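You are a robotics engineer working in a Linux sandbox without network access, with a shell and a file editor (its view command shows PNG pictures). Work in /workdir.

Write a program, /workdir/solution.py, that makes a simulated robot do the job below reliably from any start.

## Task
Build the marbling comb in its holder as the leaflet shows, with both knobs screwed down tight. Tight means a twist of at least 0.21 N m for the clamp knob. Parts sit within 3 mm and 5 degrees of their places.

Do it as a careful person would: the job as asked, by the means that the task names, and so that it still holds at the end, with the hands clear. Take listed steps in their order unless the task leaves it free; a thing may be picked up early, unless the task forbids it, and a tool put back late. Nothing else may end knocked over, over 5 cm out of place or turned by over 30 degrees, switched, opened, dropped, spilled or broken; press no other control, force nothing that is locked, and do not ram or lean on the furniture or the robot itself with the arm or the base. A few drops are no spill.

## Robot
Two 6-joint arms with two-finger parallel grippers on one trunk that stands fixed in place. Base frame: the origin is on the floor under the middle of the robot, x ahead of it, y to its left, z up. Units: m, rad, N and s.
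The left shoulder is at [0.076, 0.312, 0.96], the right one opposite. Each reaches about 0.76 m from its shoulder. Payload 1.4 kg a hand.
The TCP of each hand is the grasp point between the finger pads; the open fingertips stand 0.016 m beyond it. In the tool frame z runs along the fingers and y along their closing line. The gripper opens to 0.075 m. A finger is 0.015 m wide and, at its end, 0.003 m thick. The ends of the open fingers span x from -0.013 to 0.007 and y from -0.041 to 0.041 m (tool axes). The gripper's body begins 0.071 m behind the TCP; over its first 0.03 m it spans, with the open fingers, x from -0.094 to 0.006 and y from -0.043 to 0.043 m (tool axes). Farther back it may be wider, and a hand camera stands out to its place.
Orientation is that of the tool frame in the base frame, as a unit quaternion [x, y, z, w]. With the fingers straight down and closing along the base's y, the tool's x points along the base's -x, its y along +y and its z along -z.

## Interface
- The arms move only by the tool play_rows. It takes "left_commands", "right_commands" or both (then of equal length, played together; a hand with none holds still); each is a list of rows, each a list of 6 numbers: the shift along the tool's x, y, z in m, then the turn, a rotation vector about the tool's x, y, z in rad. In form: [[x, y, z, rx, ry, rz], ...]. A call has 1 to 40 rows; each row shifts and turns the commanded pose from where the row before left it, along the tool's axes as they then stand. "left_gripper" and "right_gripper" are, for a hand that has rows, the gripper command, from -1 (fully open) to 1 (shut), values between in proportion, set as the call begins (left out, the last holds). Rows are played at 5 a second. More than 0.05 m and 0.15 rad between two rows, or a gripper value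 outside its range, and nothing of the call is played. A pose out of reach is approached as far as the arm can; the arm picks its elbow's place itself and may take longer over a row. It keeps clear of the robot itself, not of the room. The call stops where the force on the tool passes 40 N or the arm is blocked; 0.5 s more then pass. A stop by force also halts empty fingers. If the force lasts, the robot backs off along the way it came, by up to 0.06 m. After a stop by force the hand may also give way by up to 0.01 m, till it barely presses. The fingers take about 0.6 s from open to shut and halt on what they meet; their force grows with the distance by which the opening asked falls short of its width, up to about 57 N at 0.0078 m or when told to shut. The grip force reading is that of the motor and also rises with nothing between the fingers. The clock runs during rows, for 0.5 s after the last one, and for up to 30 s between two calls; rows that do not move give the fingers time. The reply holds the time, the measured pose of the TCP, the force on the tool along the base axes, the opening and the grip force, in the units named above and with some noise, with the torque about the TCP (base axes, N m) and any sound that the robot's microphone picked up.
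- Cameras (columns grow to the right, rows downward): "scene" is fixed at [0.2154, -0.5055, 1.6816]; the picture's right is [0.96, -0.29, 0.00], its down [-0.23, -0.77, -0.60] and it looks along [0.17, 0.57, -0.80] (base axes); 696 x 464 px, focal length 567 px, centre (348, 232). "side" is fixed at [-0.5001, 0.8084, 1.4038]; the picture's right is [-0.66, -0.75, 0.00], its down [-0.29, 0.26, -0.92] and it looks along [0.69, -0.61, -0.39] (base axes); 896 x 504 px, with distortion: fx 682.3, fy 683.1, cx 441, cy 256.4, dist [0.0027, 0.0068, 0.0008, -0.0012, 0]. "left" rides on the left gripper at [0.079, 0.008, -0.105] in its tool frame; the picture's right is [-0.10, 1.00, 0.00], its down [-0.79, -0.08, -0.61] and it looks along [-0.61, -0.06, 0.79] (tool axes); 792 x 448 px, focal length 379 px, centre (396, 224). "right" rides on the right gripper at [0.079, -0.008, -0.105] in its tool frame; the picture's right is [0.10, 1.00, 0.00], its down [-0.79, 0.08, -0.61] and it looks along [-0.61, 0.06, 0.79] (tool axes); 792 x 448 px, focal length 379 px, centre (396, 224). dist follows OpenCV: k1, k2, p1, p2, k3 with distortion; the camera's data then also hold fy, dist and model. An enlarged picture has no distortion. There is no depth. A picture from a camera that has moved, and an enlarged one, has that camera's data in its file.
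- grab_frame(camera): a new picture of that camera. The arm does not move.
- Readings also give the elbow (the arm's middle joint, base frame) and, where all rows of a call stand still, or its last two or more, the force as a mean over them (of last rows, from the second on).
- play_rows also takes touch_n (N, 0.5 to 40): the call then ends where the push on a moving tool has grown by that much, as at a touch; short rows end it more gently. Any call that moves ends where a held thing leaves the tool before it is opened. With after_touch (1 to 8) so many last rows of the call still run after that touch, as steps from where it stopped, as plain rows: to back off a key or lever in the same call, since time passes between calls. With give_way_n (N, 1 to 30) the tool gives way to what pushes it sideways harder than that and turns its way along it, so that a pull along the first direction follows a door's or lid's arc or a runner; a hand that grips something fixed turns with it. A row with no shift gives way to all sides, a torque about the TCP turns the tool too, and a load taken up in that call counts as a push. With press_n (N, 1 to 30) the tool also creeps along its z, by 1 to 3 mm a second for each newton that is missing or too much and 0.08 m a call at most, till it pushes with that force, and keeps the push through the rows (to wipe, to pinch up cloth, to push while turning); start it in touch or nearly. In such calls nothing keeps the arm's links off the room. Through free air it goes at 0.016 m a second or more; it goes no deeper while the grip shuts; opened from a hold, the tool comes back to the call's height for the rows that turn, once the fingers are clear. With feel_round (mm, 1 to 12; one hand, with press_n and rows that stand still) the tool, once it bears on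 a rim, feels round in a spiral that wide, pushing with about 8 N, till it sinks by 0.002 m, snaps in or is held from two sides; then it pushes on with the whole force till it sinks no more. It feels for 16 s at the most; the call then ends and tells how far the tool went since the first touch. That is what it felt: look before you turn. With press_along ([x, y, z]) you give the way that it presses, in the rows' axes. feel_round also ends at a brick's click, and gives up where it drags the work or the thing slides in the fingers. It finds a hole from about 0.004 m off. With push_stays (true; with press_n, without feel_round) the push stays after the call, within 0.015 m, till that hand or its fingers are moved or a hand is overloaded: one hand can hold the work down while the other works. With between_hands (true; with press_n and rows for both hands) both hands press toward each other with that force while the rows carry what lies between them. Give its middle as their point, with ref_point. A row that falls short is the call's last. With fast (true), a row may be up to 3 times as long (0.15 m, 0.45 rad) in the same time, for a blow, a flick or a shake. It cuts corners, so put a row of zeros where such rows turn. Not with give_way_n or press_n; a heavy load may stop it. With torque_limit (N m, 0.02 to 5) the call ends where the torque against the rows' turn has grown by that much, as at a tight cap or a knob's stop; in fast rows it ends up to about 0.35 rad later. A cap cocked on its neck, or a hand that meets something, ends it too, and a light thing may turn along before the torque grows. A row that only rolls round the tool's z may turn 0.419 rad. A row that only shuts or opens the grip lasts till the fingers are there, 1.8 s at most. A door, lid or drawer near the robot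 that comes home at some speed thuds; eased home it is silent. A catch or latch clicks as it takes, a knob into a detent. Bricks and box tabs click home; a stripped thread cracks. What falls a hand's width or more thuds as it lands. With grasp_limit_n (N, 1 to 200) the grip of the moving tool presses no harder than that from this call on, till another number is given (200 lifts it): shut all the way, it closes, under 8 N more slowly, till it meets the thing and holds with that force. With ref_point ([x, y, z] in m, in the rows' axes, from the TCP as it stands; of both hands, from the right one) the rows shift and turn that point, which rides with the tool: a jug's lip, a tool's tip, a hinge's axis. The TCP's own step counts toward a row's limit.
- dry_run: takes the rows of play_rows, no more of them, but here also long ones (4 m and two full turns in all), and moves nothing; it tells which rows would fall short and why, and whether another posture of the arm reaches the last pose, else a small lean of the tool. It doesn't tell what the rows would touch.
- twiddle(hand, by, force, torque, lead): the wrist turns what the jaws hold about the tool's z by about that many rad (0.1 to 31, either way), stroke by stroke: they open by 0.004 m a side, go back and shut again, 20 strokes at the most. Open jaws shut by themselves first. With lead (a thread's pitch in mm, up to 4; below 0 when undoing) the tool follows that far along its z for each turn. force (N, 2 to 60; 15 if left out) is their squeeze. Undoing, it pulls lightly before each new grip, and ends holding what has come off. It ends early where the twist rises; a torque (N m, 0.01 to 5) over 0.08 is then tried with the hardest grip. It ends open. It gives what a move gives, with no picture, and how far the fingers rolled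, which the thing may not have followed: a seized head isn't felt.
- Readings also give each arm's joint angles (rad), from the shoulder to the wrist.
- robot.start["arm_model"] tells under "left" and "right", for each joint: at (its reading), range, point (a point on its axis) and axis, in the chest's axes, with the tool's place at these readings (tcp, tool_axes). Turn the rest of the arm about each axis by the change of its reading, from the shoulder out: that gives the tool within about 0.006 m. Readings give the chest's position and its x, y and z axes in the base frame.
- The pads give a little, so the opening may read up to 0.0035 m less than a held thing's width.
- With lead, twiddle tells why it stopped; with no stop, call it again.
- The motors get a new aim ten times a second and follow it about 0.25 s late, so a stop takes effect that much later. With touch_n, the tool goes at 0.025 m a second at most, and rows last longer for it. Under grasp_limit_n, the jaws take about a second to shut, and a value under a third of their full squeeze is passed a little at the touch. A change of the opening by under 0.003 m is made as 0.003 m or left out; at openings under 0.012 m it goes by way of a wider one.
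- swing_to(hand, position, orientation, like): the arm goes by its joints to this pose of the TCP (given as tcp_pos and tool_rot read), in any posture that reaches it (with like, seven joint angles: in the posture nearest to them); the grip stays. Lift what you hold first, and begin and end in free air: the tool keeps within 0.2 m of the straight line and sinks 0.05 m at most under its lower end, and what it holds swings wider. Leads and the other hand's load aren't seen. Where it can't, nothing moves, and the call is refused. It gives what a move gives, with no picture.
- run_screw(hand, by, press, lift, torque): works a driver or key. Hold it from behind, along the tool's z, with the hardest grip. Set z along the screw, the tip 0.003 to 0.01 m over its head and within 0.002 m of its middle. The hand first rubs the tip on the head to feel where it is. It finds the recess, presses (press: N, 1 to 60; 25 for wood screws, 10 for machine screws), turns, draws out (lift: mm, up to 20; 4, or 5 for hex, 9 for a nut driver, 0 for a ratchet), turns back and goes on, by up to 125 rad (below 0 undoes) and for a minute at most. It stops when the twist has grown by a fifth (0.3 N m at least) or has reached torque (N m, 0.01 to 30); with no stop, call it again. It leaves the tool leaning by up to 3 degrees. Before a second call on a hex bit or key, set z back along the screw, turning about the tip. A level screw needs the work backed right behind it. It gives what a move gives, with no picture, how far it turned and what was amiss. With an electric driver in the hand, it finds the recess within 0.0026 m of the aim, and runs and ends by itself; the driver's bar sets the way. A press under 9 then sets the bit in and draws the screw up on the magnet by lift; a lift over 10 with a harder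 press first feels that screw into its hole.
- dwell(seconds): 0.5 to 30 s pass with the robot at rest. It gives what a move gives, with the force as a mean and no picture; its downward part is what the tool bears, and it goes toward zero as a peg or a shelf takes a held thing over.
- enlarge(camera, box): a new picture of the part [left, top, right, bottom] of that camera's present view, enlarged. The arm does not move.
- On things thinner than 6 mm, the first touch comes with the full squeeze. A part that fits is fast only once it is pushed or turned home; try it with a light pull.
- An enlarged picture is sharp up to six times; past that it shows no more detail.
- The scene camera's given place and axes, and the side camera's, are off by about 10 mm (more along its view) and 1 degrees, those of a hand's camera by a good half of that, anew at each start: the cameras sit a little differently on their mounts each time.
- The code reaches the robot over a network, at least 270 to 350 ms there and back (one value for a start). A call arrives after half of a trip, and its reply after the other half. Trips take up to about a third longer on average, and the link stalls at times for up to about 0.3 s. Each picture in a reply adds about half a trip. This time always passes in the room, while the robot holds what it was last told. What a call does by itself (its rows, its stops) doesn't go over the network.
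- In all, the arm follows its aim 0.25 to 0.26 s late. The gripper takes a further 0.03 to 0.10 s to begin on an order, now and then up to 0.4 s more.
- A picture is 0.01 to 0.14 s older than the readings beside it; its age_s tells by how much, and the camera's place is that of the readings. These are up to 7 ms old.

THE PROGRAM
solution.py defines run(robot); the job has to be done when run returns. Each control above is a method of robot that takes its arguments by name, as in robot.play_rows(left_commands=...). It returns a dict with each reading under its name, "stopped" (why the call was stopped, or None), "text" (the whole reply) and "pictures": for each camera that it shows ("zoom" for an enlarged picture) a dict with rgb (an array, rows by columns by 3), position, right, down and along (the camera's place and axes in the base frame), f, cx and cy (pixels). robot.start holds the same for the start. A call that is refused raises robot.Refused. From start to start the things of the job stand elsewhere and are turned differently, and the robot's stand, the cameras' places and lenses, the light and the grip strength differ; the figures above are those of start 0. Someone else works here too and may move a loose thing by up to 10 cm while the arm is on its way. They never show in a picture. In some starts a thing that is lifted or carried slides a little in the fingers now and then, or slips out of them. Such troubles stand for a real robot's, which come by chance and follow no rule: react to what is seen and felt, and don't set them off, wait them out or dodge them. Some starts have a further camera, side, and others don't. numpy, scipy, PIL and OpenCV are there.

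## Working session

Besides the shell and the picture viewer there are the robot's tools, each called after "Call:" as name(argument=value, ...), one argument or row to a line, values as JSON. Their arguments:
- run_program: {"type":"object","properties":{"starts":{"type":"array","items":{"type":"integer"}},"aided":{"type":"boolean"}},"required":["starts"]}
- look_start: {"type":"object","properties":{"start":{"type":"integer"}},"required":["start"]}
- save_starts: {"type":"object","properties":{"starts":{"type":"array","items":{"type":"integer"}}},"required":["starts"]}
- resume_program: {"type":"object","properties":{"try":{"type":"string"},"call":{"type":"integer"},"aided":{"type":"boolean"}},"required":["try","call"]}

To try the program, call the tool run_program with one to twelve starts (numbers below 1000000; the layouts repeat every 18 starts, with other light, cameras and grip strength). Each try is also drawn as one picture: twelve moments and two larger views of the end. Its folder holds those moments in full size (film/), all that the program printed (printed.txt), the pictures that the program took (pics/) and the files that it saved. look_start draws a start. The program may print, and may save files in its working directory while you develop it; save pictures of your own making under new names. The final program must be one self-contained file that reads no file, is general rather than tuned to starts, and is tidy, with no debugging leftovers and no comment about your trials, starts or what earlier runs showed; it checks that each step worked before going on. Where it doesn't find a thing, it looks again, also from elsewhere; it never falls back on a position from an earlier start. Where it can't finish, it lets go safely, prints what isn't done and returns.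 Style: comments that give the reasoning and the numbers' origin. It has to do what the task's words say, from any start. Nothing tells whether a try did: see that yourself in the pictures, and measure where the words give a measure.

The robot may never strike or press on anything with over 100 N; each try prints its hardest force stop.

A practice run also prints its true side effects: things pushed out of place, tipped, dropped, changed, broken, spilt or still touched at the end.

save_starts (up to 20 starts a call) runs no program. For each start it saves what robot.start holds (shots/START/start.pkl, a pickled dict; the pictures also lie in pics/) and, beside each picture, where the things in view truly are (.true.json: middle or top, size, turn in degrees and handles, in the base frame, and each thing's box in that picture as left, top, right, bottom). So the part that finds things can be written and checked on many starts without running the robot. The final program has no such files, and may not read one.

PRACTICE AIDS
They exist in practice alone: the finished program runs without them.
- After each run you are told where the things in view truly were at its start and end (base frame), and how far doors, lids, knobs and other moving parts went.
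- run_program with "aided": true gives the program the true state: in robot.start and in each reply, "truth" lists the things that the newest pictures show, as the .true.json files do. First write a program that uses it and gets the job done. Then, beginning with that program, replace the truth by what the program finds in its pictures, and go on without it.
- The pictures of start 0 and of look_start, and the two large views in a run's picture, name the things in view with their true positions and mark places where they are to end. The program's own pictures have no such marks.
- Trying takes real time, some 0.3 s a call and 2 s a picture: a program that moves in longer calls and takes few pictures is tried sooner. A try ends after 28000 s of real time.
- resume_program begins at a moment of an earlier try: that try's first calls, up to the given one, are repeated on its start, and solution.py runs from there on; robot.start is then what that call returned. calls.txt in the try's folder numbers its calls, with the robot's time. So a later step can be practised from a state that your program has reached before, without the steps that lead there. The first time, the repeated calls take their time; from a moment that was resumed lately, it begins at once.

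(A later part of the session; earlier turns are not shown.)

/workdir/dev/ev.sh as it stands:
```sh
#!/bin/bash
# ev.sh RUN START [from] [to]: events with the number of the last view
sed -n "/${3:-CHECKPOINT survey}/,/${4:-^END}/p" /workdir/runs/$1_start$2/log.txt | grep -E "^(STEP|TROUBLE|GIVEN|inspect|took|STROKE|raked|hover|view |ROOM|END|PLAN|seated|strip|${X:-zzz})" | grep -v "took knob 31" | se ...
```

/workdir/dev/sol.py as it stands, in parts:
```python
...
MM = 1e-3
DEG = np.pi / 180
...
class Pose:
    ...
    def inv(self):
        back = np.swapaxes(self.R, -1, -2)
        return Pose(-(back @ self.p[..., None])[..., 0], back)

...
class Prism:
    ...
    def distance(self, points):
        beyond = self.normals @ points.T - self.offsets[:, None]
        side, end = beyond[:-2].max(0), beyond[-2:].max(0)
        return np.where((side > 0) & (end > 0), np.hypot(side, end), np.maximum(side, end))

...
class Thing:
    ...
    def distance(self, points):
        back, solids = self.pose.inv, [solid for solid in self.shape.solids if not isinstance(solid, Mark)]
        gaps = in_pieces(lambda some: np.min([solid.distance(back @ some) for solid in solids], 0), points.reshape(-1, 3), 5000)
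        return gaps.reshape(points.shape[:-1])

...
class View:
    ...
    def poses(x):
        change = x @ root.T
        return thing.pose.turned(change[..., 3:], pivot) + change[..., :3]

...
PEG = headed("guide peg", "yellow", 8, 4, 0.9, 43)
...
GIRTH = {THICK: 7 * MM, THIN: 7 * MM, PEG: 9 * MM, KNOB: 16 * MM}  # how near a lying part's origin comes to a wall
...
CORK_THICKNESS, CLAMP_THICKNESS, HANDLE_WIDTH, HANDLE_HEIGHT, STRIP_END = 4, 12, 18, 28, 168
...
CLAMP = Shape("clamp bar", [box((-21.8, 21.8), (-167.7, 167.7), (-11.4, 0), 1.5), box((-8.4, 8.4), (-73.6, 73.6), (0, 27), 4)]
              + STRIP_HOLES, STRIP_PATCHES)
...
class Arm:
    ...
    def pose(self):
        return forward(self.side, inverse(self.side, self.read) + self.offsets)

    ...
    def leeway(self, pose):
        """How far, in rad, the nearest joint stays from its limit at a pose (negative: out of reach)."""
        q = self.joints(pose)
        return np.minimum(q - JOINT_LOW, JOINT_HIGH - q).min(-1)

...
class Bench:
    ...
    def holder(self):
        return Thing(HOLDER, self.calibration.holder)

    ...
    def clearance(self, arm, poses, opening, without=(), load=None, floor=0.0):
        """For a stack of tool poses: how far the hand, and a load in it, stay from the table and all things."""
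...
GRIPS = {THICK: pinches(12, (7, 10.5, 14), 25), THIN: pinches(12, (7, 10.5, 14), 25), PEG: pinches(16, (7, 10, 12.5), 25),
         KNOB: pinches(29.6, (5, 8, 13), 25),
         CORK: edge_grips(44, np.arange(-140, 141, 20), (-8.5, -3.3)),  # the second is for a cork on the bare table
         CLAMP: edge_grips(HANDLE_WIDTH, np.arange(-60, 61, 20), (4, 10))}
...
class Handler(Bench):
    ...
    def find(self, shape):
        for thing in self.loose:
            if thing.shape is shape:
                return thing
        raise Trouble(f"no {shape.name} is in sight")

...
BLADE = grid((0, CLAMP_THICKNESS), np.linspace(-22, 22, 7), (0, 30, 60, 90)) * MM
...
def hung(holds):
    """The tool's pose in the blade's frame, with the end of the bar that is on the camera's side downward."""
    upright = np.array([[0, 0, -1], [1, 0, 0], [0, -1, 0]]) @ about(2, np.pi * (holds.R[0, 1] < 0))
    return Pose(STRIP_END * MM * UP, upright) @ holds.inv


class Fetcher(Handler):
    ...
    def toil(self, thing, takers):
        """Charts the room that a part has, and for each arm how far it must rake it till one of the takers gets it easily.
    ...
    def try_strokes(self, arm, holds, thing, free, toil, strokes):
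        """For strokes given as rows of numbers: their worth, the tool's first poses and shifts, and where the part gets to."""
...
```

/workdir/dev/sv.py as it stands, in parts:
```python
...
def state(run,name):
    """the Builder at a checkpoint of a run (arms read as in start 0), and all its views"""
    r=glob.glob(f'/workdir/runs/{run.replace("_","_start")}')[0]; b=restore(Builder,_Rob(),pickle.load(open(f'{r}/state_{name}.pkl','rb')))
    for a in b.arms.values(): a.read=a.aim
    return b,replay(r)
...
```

```bash
cd /workdir; grep -E "ROOM|^knob|^stroke|^twist|STEP 1[78]|seated knob" runs/028_start156/log.txt | cut -c1-130 | awk 'NR<8 || /ROOM|STEP|twist|seated|^knob/' | tail -50;  grep -E "^stroke" runs/028_start156/log.txt | tail -8
```

```text
stroke 1 90.1 0.4 29.4 [-2.86 -0.66  0.71] [-0.01 -0.01  0.05] False
stroke 2 90.0 0.4 29.4 [-2.29 -1.07  0.29] [ 0.02 -0.02  0.06] False
stroke 3 90.0 0.4 29.2 [-2.61 -0.86  0.7 ] [-0.06 -0.04  0.03] False
knob 0.9 215 [ 2.1 -0.9  5. ] 6.1
knob 0.83 200 [ 2.1 -1.   3.7] 6.3
knob 0.87 209 [ 2.1 -1.   2. ] 5.8
knob 0.87 188 [ 2.1 -1.3  0.6] 5.7
twist 49.7 1.4 29.2 [-0.62 -1.   -1.73] [ 0.14 -0.12  0.07] 0.03
twist 52.0 1.6 29.2 [-1.7  -0.85 -1.5 ] [ 0.02 -0.07  0.1 ] 0.06
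twist 54.6 1.4 29.2 [-2.57 -1.21 -0.94] [ 0.06 -0.1   0.11] 0.07
twist 56.9 1.6 29.2 [-1.04 -0.89 -1.69] [ 0.02 -0.09  0.09] 0.05
twist 59.5 1.6 29.2 [-0.62 -1.   -2.36] [ 0.03 -0.09  0.1 ] 0.06
twist 61.7 1.9 29.2 [-1.14 -1.32 -2.04] [ 0.02 -0.11  0.15] 0.11
twist 64.4 1.7 29.2 [-1.06 -1.79 -1.9 ] [ 0.06 -0.09  0.11] 0.07
twist 66.7 1.9 29.2 [-0.79 -1.43 -0.68] [ 0.03 -0.05  0.21] 0.17
twist 69.2 1.9 29.2 [-2.02 -1.49 -2.01] [-0.1  -0.07  0.14] 0.1
twist 71.8 1.7 29.2 [-1.83 -1.82 -1.43] [ 0.   -0.08  0.18] 0.14
twist 74.3 1.8 29.2 [-0.93 -0.87  0.01] [ 0.07 -0.02  0.2 ] 0.16
twist 76.5 2.1 29.2 [-2.53 -2.07 -1.11] [ 0.02 -0.06  0.19] 0.15
twist 78.9 2.2 29.2 [-2.43 -1.97 -1.55] [ 0.01 -0.02  0.18] 0.14
twist 81.7 1.8 29.2 [-2.04 -2.09 -1.19] [ 0.02 -0.04  0.21] 0.17
twist 83.9 2.2 29.2 [-1.93 -2.01 -1.13] [-0.05 -0.04  0.22] 0.18
twist 86.6 2.0 29.2 [-2.48 -2.5  -1.25] [-0.04 -0.05  0.24] 0.2
twist 88.8 2.3 29.2 [-2.66 -2.15 -1.4 ] [-0.03 -0.07  0.27] 0.23
knob 0.86 187 [ 0.7 -1.1  0.3] 6.9
twist 0.3 1.8 28.6 [ 1.9  -1.06  3.09] [-0.22  0.21  0.25] 0.21
twist 2.1 2.5 28.6 [ 2.51 -0.95  2.25] [-0.18  0.17  0.37] 0.33
twist 4.7 2.4 28.6 [ 1.33 -1.55  2.25] [ 0.07 -0.12  0.25] 0.21
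twist 7.1 2.5 28.9 [ 1.89 -1.07  2.2 ] [ 0.28 -0.19  0.41] 0.37
twist 9.3 2.8 28.9 [-0.18 -1.67  3.08] [-0.12 -0.11  0.3 ] 0.26
twist 11.9 2.7 28.6 [ 0.61 -1.9   3.18] [ 0.   -0.12  0.34] 0.3
twist 14.2 2.9 28.9 [ 1.18 -2.01  2.76] [-0.07  0.08  0.37] 0.33
twist 16.5 3.0 28.9 [ 0.14 -2.62  3.43] [-0.03 -0.04  0.41] 0.37
twist 18.9 3.2 28.9 [-1.97 -3.13  3.48] [ 0.01 -0.04  0.44] 0.4
knob 0.88 115 [-0.2 -1.6  0.3] -11.0
twist 0.1 2.2 29.2 [ 2.36 -0.44  0.74] [-0.11  0.11  0.28] 0.24
twist 2.2 2.6 29.2 [ 3.44 -1.88  0.68] [-0.07  0.13  0.4 ] 0.36
twist 4.5 2.8 29.2 [ 2.86 -1.29  0.62] [-0.03  0.1   0.54] 0.5
seated knob 0.96 201 0 [ -0.8   0.3   0.   -0.2  -0.3 -10.5]
STEP 18 knob 2705.3 388
ROOM left 65 -50 2
knob 0.93 201 [3.9 0.6 8.2] -20.2
knob 0.89 193 [2.4 0.3 7.8] -4.3
knob 0.9 195 [3.7 0.2 7.4] -4.0
knob 0.88 190 [3.5 0.7 6.6] -4.3
knob 0.87 189 [3.3 0.1 5.8] -3.8
knob 0.88 192 [3.5 0.3 5.1] -3.9
knob 0.85 183 [3.3 0.8 4. ] -4.2
knob 0.77 160 [ 3.  -0.4  3.5] -4.0
knob 0.83 159 [3.2 0.3 2.7] -3.9
stroke 39 45.1 0.8 29.2 [-3.37  0.79  0.25] [ 0.01 -0.08  0.  ] False
stroke 40 45.3 0.5 29.2 [-1.3   0.21  0.19] [ 0.05 -0.07  0.  ] False
stroke 41 45.7 0.6 29.2 [-2.49  0.47 -0.01] [-0.06 -0.12  0.06] False
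stroke 42 44.8 0.7 29.2 [-2.13  0.61 -0.23] [ 0.01 -0.09  0.  ] False
stroke 43 45.1 0.6 29.2 [-1.03  0.49  0.2 ] [-0.01 -0.08  0.05] False
stroke 44 44.8 0.8 29.2 [-3.1   0.77  0.38] [ 0.12 -0.06  0.04] False
stroke 45 45.4 0.3 29.2 [-3.42  0.98 -0.01] [-0.04 -0.08 -0.01] False
stroke 46 44.7 0.6 29.2 [-1.93  0.11 -0.01] [ 0.   -0.1   0.02] False
```

```bash
cd /workdir/dev; cat > t81.py <<'E'
from sv import *
import sol
b,V=state('028_176','near')
H=b.holder.pose
pegs=[t for t in b.loose if t.shape is PEG]; thing=min(pegs,key=lambda t:t.pose.p[1])
arm=b.arms['right']; g=GRIPS[CLAMP]
free,toils=b.toil(thing,[arm]); toil=toils[arm]
print('peg axis',thing.pose.R[:,2].round(2),'tip',(H.inv@thing.pose@PEG.tip/MM).round(), 'girth',GIRTH[PEG])
for t in [b.holder,b.leaflet]:
    P=H.inv@(t.pose@t.shape.skin)/MM; low=P[P[:,2]<-55]; print(t.shape.name,P.min(0).round(),P.max(0).round(),'low',low.min(0).round(),low.max(0).round())
k=[k for k in range(len(g.width)) if round(hung(g.poses[k]).p[2]/0.02)==11 and abs(hung(g.poses[k]).R[2,2])<0.05][0]; holds=g.poses[k]
print(hung(holds).p,hung(holds).R.round(2))
for yaw in (-60,-40,-20,0,20,40,60):
  for gap in (0.012,0.025):
    S=np.array([[yaw*DEG,0,0,0,0.006,gap,0,0.04,0]])
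    w,tools,paths,ends=b.try_strokes(arm,holds,thing,free,toil,S)
    blades=tools@hung(holds).inv; pts=blades@BLADE
    print(yaw,gap,w.round(4),'lee',arm.leeway(tools).round(2),arm.leeway(tools+paths[:,-1]).round(2),'end',(H.inv@ends/MM).round(),'peg gap',(thing.distance(pts).min()/MM).round(1),'leaflet',(b.leaflet.distance(pts).min()/MM).round(1),'clear',(b.clearance(arm,tools,HANDLE_WIDTH*MM,[thing,b.find(CLAMP)])/MM).round(1),(b.clearance(arm,tools+paths[:,-1],HANDLE_WIDTH*MM,[thing,b.find(CLAMP)])/MM).round(1), tools.p.round(3))
E
python t81.py 2>&1 | tail -30; grep -n "def clearance" -A32 ../src/40_bench.py; grep -n "LEAFLET\b" ../src/25_parts.py | head; grep -n "def leeway" -B2 -A14 ../src/30_arm.py
```

```text
peg axis [-0.03 -0.99  0.15] tip [ 109. -175.  -68.] girth 0.009000000000000001
holder [ -40. -200.  -71.] [ 40. 200.  39.] low [ -40. -200.  -71.] [ 40. 200. -55.]
leaflet [ 111. -210.  -66.] [277. 211. 220.] low [ 111. -210.  -66.] [118. 210. -56.]
[-0.0193 -0.      0.228 ] [[ 0.  0.  1.]
 [-0.  1.  0.]
 [-1. -0.  0.]]
-60 0.012 [0.] lee [-0.56] [-0.48] end [[  86. -178.  -62.]] peg gap 12.9 leaflet 10.4 clear [40.] [40.] [[ 0.738 -0.268  0.973]]
-60 0.025 [0.] lee [-0.58] [-0.48] end [[  86. -178.  -62.]] peg gap 25.6 leaflet 21.8 clear [40.] [40.] [[ 0.744 -0.279  0.973]]
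-40 0.012 [0.] lee [0.32] [0.52] end [[  75. -187.  -62.]] peg gap 11.8 leaflet 5.3 clear [27.2] [19.] [[ 0.738 -0.268  0.973]]
-40 0.025 [0.] lee [0.24] [0.52] end [[  75. -187.  -62.]] peg gap 24.6 leaflet 8.5 clear [36.4] [19.] [[ 0.748 -0.276  0.973]]
-20 0.012 [0.] lee [0.65] [0.71] end [[  68. -199.  -62.]] peg gap 12.2 leaflet 0.7 clear [40.] [39.5] [[ 0.738 -0.267  0.973]]
-20 0.025 [0.] lee [0.56] [0.71] end [[  68. -199.  -62.]] peg gap 25.1 leaflet -0.0 clear [40.] [39.5] [[ 0.75  -0.272  0.973]]
0 0.012 [0.] lee [0.76] [0.65] end [[  65. -212.  -62.]] peg gap 13.2 leaflet 0.7 clear [40.] [40.] [[ 0.738 -0.267  0.973]]
0 0.025 [0.] lee [0.67] [0.65] end [[  65. -212.  -62.]] peg gap 26.2 leaflet 3.9 clear [40.] [40.] [[ 0.751 -0.267  0.973]]
20 0.012 [0.] lee [0.7] [0.69] end [[  67. -226.  -62.]] peg gap 7.5 leaflet 0.2 clear [40.] [40.] [[ 0.738 -0.266  0.973]]
20 0.025 [0.] lee [0.61] [0.69] end [[  67. -226.  -62.]] peg gap 19.6 leaflet -0.1 clear [40.] [40.] [[ 0.75  -0.262  0.973]]
40 0.012 [0.] lee [0.44] [0.52] end [[  74. -238.  -62.]] peg gap -1.9 leaflet 0.2 clear [40.] [40.] [[ 0.738 -0.266  0.973]]
40 0.025 [0.] lee [0.36] [0.52] end [[  74. -238.  -62.]] peg gap 9.5 leaflet -0.7 clear [40.] [40.] [[ 0.748 -0.257  0.973]]
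60 0.012 [0.] lee [-0.25] [0.07] end [[  84. -247.  -62.]] peg gap -0.9 leaflet -0.5 clear [40.] [40.] [[ 0.738 -0.265  0.973]]
60 0.025 [0.] lee [-0.47] [0.07] end [[  84. -247.  -62.]] peg gap 3.2 leaflet -0.2 clear [40.] [40.] [[ 0.744 -0.254  0.973]]
77:    def clearance(self, arm, poses, opening, without=(), load=None, floor=0.0):
78-        """For a stack of tool poses: how far the hand, and a load in it, stay from the table and all things."""
79-        camera, opening = arm.mount @ (-CAMERA_BEHIND * MM * UP), np.broadcast_to(opening, len(poses.p))
80-        fingers = (poses @ hand_corners(opening))[..., 2].min(-1) + 3 * MM  # their tips may all but touch the table
81-        lowest = np.minimum(fingers, (poses @ camera)[..., 2] - CAMERA_RADIUS * MM)
82-        gaps, things = lowest - self.table + floor, self.obstacles(arm, without) + self.unsure
83-        # The plate that carries the arms reaches 0.13 m ahead at shoulder height.
84-        for point, radius in ((camera, CAMERA_RADIUS * MM), (np.array([-0.044, 0, -0.085]), 0.05), (np.zeros(3), 0.04)):
85-            gaps = np.minimum(gaps, (poses @ point - [0.13, 0, 0.96])[..., ::2].max(-1) - radius)
86-        # Its foot reaches 0.15 m ahead up to a height of 0.85 m, and the robot keeps the wrist's joints 63 mm from that.
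87-        wrist = link_ends(arm.side, arm.joints(poses))[:, 1:, ::2]
88-        gaps = np.minimum(gaps, norm((wrist - [0.15, 0.85]).clip(0)).min(-1) - 0.063)
89-        cloud = np.vstack([thing.pose @ thing.shape.skin for thing in things])
90-        middles = poses @ np.array([0, 0, -0.08])
91-        cloud = cloud[np.all((cloud > middles.min(0, initial=9) - 0.16) & (cloud < middles.max(0, initial=-9) + 0.16), 1)]
92-        tree = cKDTree(cloud)
93-        for k in np.flatnonzero(gaps > 0):
94-            near = cloud[tree.query_ball_point(middles[k], 0.15)]
95-            near = near[near[:, 2] > lowest[k] - 0.04]
96-            gaps[k] = hand_distance(poses[k].inv @ near, opening[k], camera).min(initial=min(gaps[k], 0.04))
97-        if load:
98-            points = poses @ (load.pose @ load.shape.skin[::len(load.shape.skin) // 250 + 1])
99-            gaps = np.minimum(gaps, np.minimum(points[..., 2] - self.table, points[..., 0] - 0.13).min(-1))
100-            for thing in things:
101-                gaps = np.minimum(gaps, thing.distance(points).min(-1))
102-        return gaps
103-
104-    def elbow_room(self, arm, poses):
105-        """For a stack of tool poses: how much nearer to the other arm the robot would let this one come.
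106-
107-        It keeps the middle line of each arm, from the elbow to the fingers and the camera, 65 mm from the other arm.
108-        """
109-        corners = np.concatenate([link_ends(arm.side, arm.joints(poses)), poses @ np.array([-0.02 * UP, arm.mount.p])], 1)
98:LEAFLET = Shape("leaflet", [box((0, 1.5), (-210, 210), (0, 330), 8)],
101:LEAFLET.skin = grid([0], np.linspace(-210, 210, 36), np.linspace(0, 330, 28)) * MM  # no fingertip comes near it
146-        return inverse(self.side, pose) - self.offsets
147-
148:    def leeway(self, pose):
149-        """How far, in rad, the nearest joint stays from its limit at a pose (negative: out of reach)."""
150-        q = self.joints(pose)
151-        return np.minimum(q - JOINT_LOW, JOINT_HIGH - q).min(-1)
152-
153-    def play(self, aims, opening=None, hold=0, **options):
154-        """Plays one row for each aim; returns why it stopped early, if it did."""
155-        if _ONLINE[0] and self.reply["clock"] > LIMIT[0]: raise TimeoutError  # DEV
156-        aims = list(aims)
157-        aims += [aims[-1] if aims else self.aim] * hold
158-        if opening is not None:
159-            options[self.side + "_gripper"] = float(np.clip(1 - opening / 0.0375, -1, 1))
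160-        for first in range(0, len(aims), 40):
161-            rows, before = [], self.aim
162-            for aim in aims[first:first + 40]:
```

```bash
cd /workdir; X="deep|on |off|lips|wiggled|pushed|^knob|in hand" W=150 dev/ev.sh 028 176 "STEP 15" "zzzz" | grep -v "^[0-9]*: strip" | tail -62
```

```text
350: in hand 0.96 166 [ 0. 0. -0.] tip [ 0. 0. -0.]
350: off [[0.2, 1.3, 4.5]]
351: in hand 0.97 168 [-0. -0. -0.] tip [-0. 0. 0.]
351: off [[-0.3, 0.5, 3.2]]
352: in hand 0.98 169 [-0. 0. -0.] tip [ 0.1 0. -0. ]
352: on 0 [[4.7, 0.9, 1.5]] [-0.4 0.7 5.7]
353: in hand 0.98 169 [ 0. 0. -0.] tip [ 0.1 0. -0. ]
353: on 1 [[7.6, 0.5, 1.9]] [-1.2 -0.4 4.4]
354: in hand 0.98 169 [-0. 0. -0.] tip [-0. 0. 0.]
354: on 2 [[7.5, -0.2, 1.9]] [0.6 0. 5.6]
355: in hand 0.97 167 [ 0. 0. -0.] tip [-0. -0. 0.]
356: in hand 0.98 170 [-0. 0.1 -0. ] tip [-0.1 -0. 0. ]
356: off [[-3.3, -0.0, 4.1]]
357: in hand 0.99 171 [ 0. -0. -0.] tip [ 0. -0. -0.]
357: off [[0.2, 1.5, 4.0]]
358: in hand 0.96 166 [-0. 0. -0.] tip [-0. -0. 0.]
358: off [[-0.7, 0.3, 2.3]]
359: in hand 0.97 167 [-0. 0. -0.] tip [ 0. 0. -0.]
359: on 0 [[4.1, 0.1, 1.5]] [-0.7 -0.3 6.4]
360: in hand 0.95 164 [ 0. -0. -0.] tip [ 0.1 0. -0. ]
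360: on 1 [[6.7, 0.1, 1.8]] [-2.9 0.1 3.2]
361: in hand 0.98 169 [ 0. 0. -0.] tip [-0.1 -0. 0. ]
361: on 2 [[5.5, -0.0, 1.6]] [-1.5 -0.3 2.9]
362: in hand 0.98 168 [-0. -0. -0.] tip [-0. -0. -0.]
363: in hand 0.98 169 [-0. 0. -0.] tip [-0.1 -0. 0. ]
363: off [[0.4, 2.2, 4.0]]
364: in hand 0.97 167 [-0. 0. -0.] tip [-0.1 -0. 0. ]
364: off [[-0.5, 1.4, 3.2]]
365: in hand 0.99 171 [ 0. -0. -0.] tip [0. 0. 0.]
365: off [[0.1, -0.3, 3.4]]
366: in hand 0.97 167 [-0. 0. -0.] tip [-0.1 -0. -0. ]
366: on 0 [[-0.8, 0.1, -5.8]] [-3.1 -0.7 5.7]
366: ROOM right 45 -35 58
367: knob 0.98 231 [0.4 0.1 7. ] 9.8
368: knob 0.97 230 [0.7 0.2 4.8] 10.9
369: knob 0.96 228 [-0.1 -0.1 3.4] 10.7
370: knob 0.97 230 [0.8 0.2 2. ] 10.6
371: knob 0.95 203 [0.8 0.5 0.4] 10.8
372: knob 0.98 204 [ 0.4 -0.5 -0.9] 11.1
373: knob 0.96 198 [-0.8 -0.2 -2.3] 2.7
374: seated knob 0.94 195 0 [ 0.7 1.7 -3.7 0.3 -0. 1.8]
374: STEP 18 knob 3173.9 688
375: inspect knob 0.04 9 0.0 [ 0.7 2. -6.1 -179.3 6.6 2.9] at [ 2.8 377. 5.9] 0.0
375: inspect knob 0.1 20 0.0 [ -6. 13.2 2.9 -63.1 71.5 57.4] at [ -3.7 388.4 14.9] 0.03
376: inspect knob 0.85 217 0.96 [-13.1 71.2 -1.5 0.4 0.5 -86.6] at [ -9.2 446.5 10.5] 0.07
376: inspect knob 0.86 218 0.97 [-13.1 71.3 -1.5 0.6 0.3 -41.6] at [ -9.2 446.6 10.5] 0.1
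376: PLAN knob left 0.91 [-5.6569 -0. 5.6569] [ -0. -135. -0.] None
377: hover 0.94 218 [-0.3 0.5 -0.8] [-1.5 1.1 -1.6]
377: took knob 29.6 29.2
378: in hand 0.9 159 [0.3 0.5 0. ] tip [-0.5 0. 0.7]
379: in hand 0.79 140 [0. 1.1 0. ] tip [-0. 0. 0.]
379: off [[11.0, -1.2, 17.9]]
380: in hand 0.81 143 [-0. 0. 0.] tip [ 0.1 -0. -0. ]
380: off [[13.1, -1.9, 18.0]]
381: in hand 0.81 143 [0. 0. 0.] tip [0. 0. 0.]
381: off [[11.4, -3.2, 15.9]]
382: in hand 0.74 88 [0.1 6.3 0. ] tip [-1.4 0. 0.7]
382: in hand 0.74 90 [0.2 6.3 0. ] tip [-1.4 0. 0.7]
382: in hand 0.74 89 [0.2 6.3 0. ] tip [-1.3 0. 0.7]
382: TROUBLE a knob is not in the hand as it should be screw_on:2363/lower_over:2289/sight_part:2141
383: lips 0.33 0.31 0.19 0.18
383: seated knob 0.21 48 0 [ 0.7 -0.3 -2.4 0.1 0.6 -1.2]
```

```bash
cd /workdir; n=$(grep -n "does not enter" runs/028_start156/log.txt | head -1 | cut -d: -f1); grep -n "STEP\|does not enter" runs/028_start156/log.txt | head -30 | cut -c1-60; sed -n "$((n-75)),$((n))p" runs/028_start156/log.txt | grep -v "^view\|^GO\|^settle" | cut -c1-150
```

```text
106:STEP 0 thick pin 72.5 32
162:STEP 1 thick pin 128.1 38
250:STEP 2 thick pin 183.7 43
308:STEP 3 thick pin 226.5 47
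400:STEP 4 thick pin 281.2 53
518:STEP 5 thick pin 371.1 63
592:STEP 6 thin pin 415.0 69
665:STEP 7 thin pin 464.7 75
741:STEP 8 thin pin 512.5 81
852:STEP 9 thin pin 577.8 90
918:STEP 10 thin pin 619.4 96
1000:STEP 11 thin pin 669.2 103
1283:TROUBLE a thin pin does not enter its hole persist:2546
1651:TROUBLE a thin pin does not enter its hole persist:2546
2034:TROUBLE a thin pin does not enter its hole persist:2546
2228:STEP 12 thin pin 1492.4 231
2313:STEP 13 guide peg 1555.7 245
2367:STEP 14 guide peg 1604.4 251
2473:STEP 15 cork strip 1681.7 259
2838:STEP 16 clamp bar 2060.7 331
3061:STEP 17 knob 2287.9 365
3380:STEP 18 knob 2705.3 388
play left 789.7 3 [ 0.6665 -0.0384  0.8799] [ 0.2 -0.5 -0.7] [-0.   0.2 -0.1] [ 0.58 -0.24  0.47] [-0.01 -0.03  0.01] 0.0105 22.4 
look left [ 0.42 -2.11  3.62] [0.   0.03 0.01]
in hand 0.92 179 [-0.  -0.1  0. ] tip [ 0.1 -0.   0. ]
bar 0.78 370 [ 2.6 -2.7  3.3] [-0.2 -0.2 -0.2] 0.78 370 [ 0. -0. -0.]
off [ 0.7 -3.2  6.5]
play left 792.3 3 [ 0.6657 -0.036   0.8747] [0.6 0.1 0.4] [-0.1  0.1 -0. ] [ 0.29 -0.47 -0.3 ] [ 0.    0.   -0.03] 0.0105 21.7 
play left 793.7 3 [ 0.6672 -0.0368  0.8791] [-0.2 -0.6  0.9] [-0.1  0.2  0.1] [-1.48  0.61 -0.57] [ 0.01 -0.05  0.03] 0.0105 21.7 
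play left 795.2 3 [ 0.6664 -0.038   0.8794] [-0.2 -0.   1. ] [-0.   0.2  0.4] [ 1.41 -0.76 -0.63] [0.01 0.01 0.01] 0.0105 21.9 
play left 796.6 3 [ 0.6664 -0.0378  0.8792] [-0.2  0.3  1.4] [-0.1  0.3  0.2] [ 1.64 -0.56 -0.36] [-0.01 -0.01  0.  ] 0.0105 22.2 
look left [ 0.74 -1.91  3.81] [-0.1  -0.06 -0.06]
in hand 0.92 178 [-0.  0.  0.] tip [-0.4  0.  -0. ]
bar 0.79 375 [ 2.8 -3.   4. ] [-0.3 -0.3 -0.2] 0.79 378 [ 0. -0. -0.]
off [ 0.2 -1.8  5.3]
play left 799.9 6 [ 0.6673 -0.0366  0.8727] [-1.3  0.8 -5.2] [0.3 0.9 0. ] [-1.3  1.5  3. ] [0.03 0.05 0.  ] 0.0105 21.9 
in [ 0.8  1.2 -5. ]
look left [ 0.89 -2.04  3.53] [-0.1  -0.04  0.01]
in hand 0.92 177 [-0.1  0.4 -0. ] tip [ 0.4 -0.1  0.1]
bar 0.81 391 [ 3.3 -1.5  2.5] [-0.2 -0.2 -0.1] 0.82 395 [ 0. -0. -0.]
seen [ 1.8 -2.7  0.1]
play left 803.0 4 [ 0.6668 -0.036   0.8804] [-0.  -0.2  2.7] [ 0.1 -0.1 -0.2] [ 0.16  0.04 -0.71] [ 0.   -0.01  0.02] 0.0105 22.0 
look left [ 0.4  -2.17  3.69] [-0.04 -0.05  0.  ]
in hand 0.92 180 [ 0.   0.2 -0. ] tip [-0.5  0.  -0.1]
bar 0.78 371 [ 3.5 -1.8  4.1] [-0.3 -0.3 -0.1] 0.77 368 [ 0. -0. -0.]
play left 805.7 3 [ 0.6654 -0.034   0.8765] [ 1.5 -0.4  2.8] [-0.  -0.2 -0.1] [ 2.76 -1.31 -0.43] [-0.01 -0.02 -0.01] 0.0105 21.8 
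play left 807.2 3 [ 0.6682 -0.0367  0.8834] [ 0.4 -0.2 -0.3] [-0.   0.1  0.1] [-1.25  0.45  0.19] [ 0.03 -0.01  0.06] 0.0105 22.4 
play left 808.6 3 [ 0.6667 -0.0366  0.8796] [ 0.9 -0.2  0.3] [-0.   0.2  0.3] [ 0.64 -0.3   0.18] [0.   0.02 0.  ] 0.0105 22.3 
look left [ 0.58 -1.88  3.74] [-0.01 -0.03  0.01]
in hand 0.92 181 [-0.   0.1 -0. ] tip [-0. -0.  0.]
bar 0.8 378 [ 3.  -2.4  3.4] [-0.2 -0.3 -0.1] 0.79 375 [ 0.  0. -0.]
off [ 0.7 -1.4  6.3]
play left 811.4 3 [ 0.6663 -0.0359  0.8761] [0.7 0.4 0.1] [0.  0.2 0. ] [-0.01  0.    0.53] [0.02 0.02 0.01] 0.0105 21.6 
play left 812.9 3 [ 0.6668 -0.0365  0.8779] [ 0.5 -0.2  1.7] [-0.   0.1 -0.1] [-0.59  0.22 -0.07] [0.01 0.   0.01] 0.0105 21.7 
play left 814.3 3 [ 0.6669 -0.0373  0.8798] [ 0.2 -0.1  1.5] [-0.1  0.  -0.2] [-0.85  0.59 -0.54] [-0.01 -0.03 -0.02] 0.0105 22.1 
look left [ 0.86 -1.96  3.66] [-0.05 -0.11 -0.08]
in hand 0.92 180 [ 0.  -0.1  0. ] tip [ 0.  0. -0.]
bar 0.78 374 [ 2.4 -3.5  3.8] [-0.2 -0.3 -0.2] 0.77 367 [ 0. -0. -0.]
off [ 1.6 -1.   6. ]
play left 817.0 3 [ 0.6646 -0.0358  0.8745] [ 1.  -0.5  3.3] [-0.2 -0.3 -0.2] [ 2.32 -1.1  -0.59] [ 0.    0.02 -0.02] 0.0105 22.1 
play left 818.5 3 [ 0.6663 -0.0382  0.8798] [ 0.7 -0.5  3.5] [ 0.  -0.3 -0.2] [ 0.21 -0.02 -0.34] [-0.01  0.   -0.01] 0.0105 22.1 
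look left [ 0.56 -1.92  3.84] [-0.01 -0.05  0.01]
in hand 0.92 180 [-0.  0. -0.] tip [ 0. -0.  0.]
bar 0.79 374 [ 2.3 -3.9  4.2] [-0.3 -0.3 -0.3] 0.79 370 [ 0. -0. -0.]
off [ 0.9 -1.7  5.8]
play left 821.6 6 [ 0.6673 -0.0375  0.8729] [-1.2  0.4 -3.1] [ 0.6  0.6 -0.3] [-0.9  0.3  1.8] [0.02 0.05 0.02] 0.0105 21.9 
in [ 2.1  0.6 -5. ]
look left [ 0.8  -2.27  3.85] [ 0.02  0.01 -0.05]
in hand 0.91 179 [-0.   0.2 -0. ] tip [ 0. -0.  0.]
bar 0.82 391 [ 2.6 -2.8  3.1] [-0.2 -0.3 -0.2] 0.82 391 [ 0. -0. -0.]
seen [ 2.8 -2.9  0.1]
play left 824.3 4 [ 0.6654 -0.0374  0.8808] [0.5 0.1 2.9] [ 0.2  0.1 -0. ] [-0.02 -0.08 -0.93] [ 0.01 -0.01  0.02] 0.0105 21.6 
TROUBLE a thin pin does not enter its hole persist:2546/insert:2251
```

```bash
cd /workdir; sed -n 95,275p src/30_arm.py; for s in 156 151 159; do echo $s; grep "^look left" runs/028_start$s/log.txt | awk 'NR%22==0' | cut -c1-70; done
```

```text
    return corners[:, :3] * MM + np.multiply.outer(openings / 2, np.outer(corners[:, 3], [0, 1, 0]))


# A hand as the other hand has to reckon with it: fingers, drive, wrist and camera.
HAND = Shape("hand", [box((-45, 9), (-40, 40), (-35, 16)), box((-94, 9), (-48, 48), (-101, -35)),
                      Rod(39, (-260, -101), (-44, 0)), box((9, 108), (-32, 32), (-140, -85))])
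LINKS = [Shape("link", [Rod(50, (0, length / MM))]) for length in (UPPER_ARM, FOREARM, WRIST_LINK)]
for limb in [HAND] + LINKS:
    limb.skin = limb.skin[::5]


class Arm:
    """One arm. Poses are true poses in the base frame: the joints' offsets are put in and taken out here."""

    def __init__(self, robot, side):
        self.robot, self.side, self.base = robot, side, arm_base(side)
        self.offsets, self.mount, self.white = np.zeros(6), nominal_mount(side), None
        self.load, self.width = None, 0.0  # the thing held, in the tool frame, and the opening that it gave
        self.lens = robot.start["pictures"][side]
        self.take(robot.start)
        self.aim, self.rests = self.read, 0  # the pose last commanded, as the motors would read it
        # The place given with a picture is about a millimetre off the motors' readings, by a steady shift.
        self.picture_shift = (View(self.lens).pose @ nominal_mount(side).inv).p - self.read.p

    def take(self, reply):
        self.reply = reply
        self.read = Pose(reply[self.side + "_tcp_pos"], Rotation.from_quat(reply[self.side + "_tool_rot"]).as_matrix())
        self.opening = reply[self.side + "_opening"]
        self.force = np.array(reply.get(self.side + "_mean force", reply[self.side + "_ft_force"]))
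        self.torque = np.array(reply[self.side + "_torque"])

    @property
    def pose(self):
        return forward(self.side, inverse(self.side, self.read) + self.offsets)

    def held(self, pose=None):
        """The thing in the hand, where it is now or would be with the tool at a pose."""
        return self.load.at((pose or self.pose) @ self.load.pose)

    def body(self):
        """The arm's links and its hand, as things."""
        q = self.joints(self.pose)
        poses = Pose(np.vstack([self.base, link_ends(self.side, q)[:2]]), about(2, q[0]) @ about(1, np.cumsum(q[1:4])))
        return [Thing(link, poses[k]) for k, link in enumerate(LINKS)] + [Thing(HAND, self.pose)]

    def check_load(self):
        if self.load and self.opening < max(self.width - 4 * MM, self.width / 2):
            name, self.load = self.load.shape.name, None
            raise Trouble(f"a {name} has slipped out of the fingers")

    def joints(self, pose):
        return inverse(self.side, pose) - self.offsets

    def leeway(self, pose):
        """How far, in rad, the nearest joint stays from its limit at a pose (negative: out of reach)."""
        q = self.joints(pose)
        return np.minimum(q - JOINT_LOW, JOINT_HIGH - q).min(-1)

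    def play(self, aims, opening=None, hold=0, **options):
        """Plays one row for each aim; returns why it stopped early, if it did."""
        if _ONLINE[0] and self.reply["clock"] > LIMIT[0]: raise TimeoutError  # DEV
        aims = list(aims)
        aims += [aims[-1] if aims else self.aim] * hold
        if opening is not None:
            options[self.side + "_gripper"] = float(np.clip(1 - opening / 0.0375, -1, 1))
        for first in range(0, len(aims), 40):
            rows, before = [], self.aim
            for aim in aims[first:first + 40]:
                step, self.aim = self.aim.inv @ aim, aim
                rows.append(np.r_[step.p, turn_vector(step.R)].tolist())
            try:
                self.take(self.robot.play_rows(**{self.side + "_commands": rows}, **options))
            except self.robot.Refused as refusal:
                self.aim = before
                raise Trouble(f"the robot refuses a move: {refusal}") from refusal
            lag = self.aim.minus(self.read)
            note("play", self.side, self.reply["clock"], len(rows), self.pose.p, (lag[:3] / MM).round(1), (lag[3:] / DEG).round(1), self.force, self.torque, self.opening, self.reply[self.side + "_grip_force"], self.reply["stopped"] or "", *[l for l in self.reply["text"].splitlines() if "sound" in l.lower() or "hear" in l.lower()])  # DEV
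            if self.reply["stopped"] or norm(lag[:3]) > 0.02:
                note("STOP", self.reply["text"][:600])  # DEV
                if not self.reply["stopped"] and norm(self.force) > 8:  # the aim still holds and makes the arm press
                    self.line(self.read)
                    return "it has met something"
                self.aim, self.rests = self.read, 0  # the robot has dropped its old aim
                return self.reply["stopped"] or "fell short"
        return None

    def find_aim(self):
        """After a stop the aim is only roughly known. At rest in free air it lies at the tool, give or take 2 mm."""
        if norm(self.force) < 8:
            self.rests += 1
            change = self.read.minus(self.aim) / min(self.rests, 5)
            self.aim = self.aim.turned(change[3:], self.aim.p) + change[:3]

    def swing(self, *poses, pace=1.0, **options):
        """Goes through poses on straight lines in joint space, which stay within the joints' ranges."""
        q, aims = inverse(self.side, self.aim), []
        for pose in poses:
            goal = self.joints(pose)
            fine = forward(self.side, np.linspace(q, goal, 21))
            steps = np.abs(fine[1:].minus(fine[:-1]))
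            rows = 20 * max(norm(steps[:, :3]).max() / 0.046, norm(steps[:, 3:]).max() / 0.14) / pace
            aims += list(forward(self.side, np.linspace(q, goal, int(rows) + 2)[1:]))
            q = goal
        return self.play(aims, **options)

    def command(self, pose):
        """What the motors read when the tool is truly at a pose."""
        return forward(self.side, self.joints(pose))

    def line(self, aim, pace=1.0, **options):
        """Moves the aim on a straight line."""
        start, change = self.aim, aim.minus(self.aim)
        rows = int(max(norm(change[:3]) / 0.046, norm(change[3:]) / 0.14) / pace) + 1
        steps = np.linspace(0, 1, rows + 1)[1:, None] * change
        return self.play(start.turned(steps[:, 3:], start.p) + steps[:, :3], **options)

    def shift(self, change, **options):
        """Moves the tool by a vector, keeping the strain with which the soft joints now follow their aim."""
        return self.line(self.aim_for(self.pose + change), **options)

    def rise(self, height, **options):
        """Lifts the tool by a height, or as far as the arm reaches."""
        for step in np.linspace(height, 0, 5, endpoint=False):
            if self.leeway(self.pose + step * UP) > min(0, self.leeway(self.pose)) - 0.1:
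                return self.shift(step * UP, **options)
        return None

    def aim_for(self, pose):
        """The aim that takes the tool to a pose if each joint trails its aim as it does now."""
        trail = inverse(self.side, self.aim) - inverse(self.side, self.read)
        return forward(self.side, self.joints(pose) + trail)

    def settle(self, goal, point=(0, 0, 0), within=(0.6 * MM, 1.2 * MM), tries=6, **options):
        """Corrects the aim till a point of the tool is where the goal pose has it, `within` (level, in height)."""
        for attempt in range(tries + 1):
            error = self.pose @ point - goal @ point
            note("settle", (error / MM).round(1), (self.pose.minus(goal)[3:] / DEG).round(1))  # DEV
            if norm(error[:2]) < within[0] and abs(error[2]) < within[1]:
                return True
            aim = self.aim_for(goal)
            blocked = norm(self.force) > 12 or (norm(aim.p - self.read.p) > 14 * MM and attempt > 0)  # beyond the joints' friction
            if attempt == tries or blocked or self.line(aim, hold=2, **options):
                return False

    def foresee(self, opening=None):
        """A view that only tells where points would show in a picture taken now."""
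        view = View(self.lens, self.pose @ self.mount, self.white)
        view.covered = finger_cover(view, self.mount, self.opening if opening is None else opening)
        return view

    def look(self, at=None, width=None):
        """A picture from the hand's camera; enlarged to `width` metres round the point `at`, if given."""
        if at is None:
            picture = self.robot.grab_frame(camera=self.side)["pictures"][self.side]
        else:
            whole = self.foresee()
            half = np.array([1, 0.565]) * np.clip(whole.f * width / 2 / norm(at - whole.pose.p), 66, 390)
            middle = np.clip(whole.project(at), half, whole.size - half)
            box_ = np.r_[middle - half, middle + half].tolist()
            picture = self.robot.enlarge(camera=self.side, box=box_)["pictures"]["zoom"]
        view = View(picture, white=None if at is None else self.white)
        read = view.pose @ nominal_mount(self.side).inv + -self.picture_shift
        note("look", self.side, (read.minus(self.read)[:3] / MM).round(2), (read.minus(self.read)[3:] / DEG).round(2))  # DEV
        self.read = read  # the arm creeps on for a second after a move, and this reading is the newer one
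        view.side, view.angles, view.opening = self.side, inverse(self.side, read), self.opening
        self.place(view)
        keep_view(view, self.mount)  # DEV
        return view

    def place(self, view):
        """Gives a view its camera's pose by the present calibration."""
        view.pose = forward(self.side, view.angles + self.offsets) @ self.mount
        view.covered = finger_cover(view, self.mount, view.opening)

    def find_mount(self, views):
        """Finds where the camera truly sits from the open fingers' outline, dark against what lies behind."""
        wires = [Wire(on_finger(FINGER_OUTLINE, s, self.opening)[::s], 1.5 * MM) for s in (-1, 1)]
        fingers = Thing(Shape("fingers", wires), Pose())
        for view in views:
            view.pose, view.covered = nominal_mount(self.side), np.zeros_like(view.covered)
        points, tangents = (v[::3] for v in outline(views[0], fingers))
156
look left [ 1.53 -0.14  3.1 ] [ 0.01 -0.09  0.01]
look left [ 0.86 -2.03  4.36] [-0.07 -0.08  0.06]
look left [ 0.88 -2.26  3.64] [-0.01 -0.02 -0.  ]
look left [ 0.73 -2.03  3.78] [-0.07 -0.   -0.08]
look left [ 0.46 -2.33  3.62] [ 0.01 -0.02  0.01]
look left [-3.83 -0.89 -1.  ] [ 0.04 -0.06 -0.07]
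look left [-3.32  1.95 -0.49] [-0.   -0.04 -0.07]
look left [-0.9   0.98 -0.49] [-0.03 -0.06  0.02]
look left [1.11 1.08 1.54] [0.05 0.03 0.04]
151
look left [-0.3  -0.45  0.3 ] [ 0.   -0.06 -0.1 ]
look left [ 0.23 -0.18  0.79] [-0.06 -0.1  -0.06]
look left [-0.32  0.11  0.17] [-0.01 -0.05 -0.05]
look left [-0.16 -0.23  0.17] [-0.06  0.03 -0.01]
look left [-0.14  0.21  0.09] [ 0.06 -0.11  0.08]
look left [-0.14 -0.23 -0.2 ] [-0.07 -0.11  0.05]
look left [0.1 0.  0. ] [0. 0. 0.]
159
look left [0.23 0.07 0.08] [-0.14 -0.1  -0.03]
look left [-0.15  0.26 -0.05] [-0.   -0.01  0.03]
look left [ 0.14 -0.14  0.64] [ 0.04 -0.15 -0.03]
look left [-0.1  -0.    0.18] [-0.04 -0.01  0.01]
```

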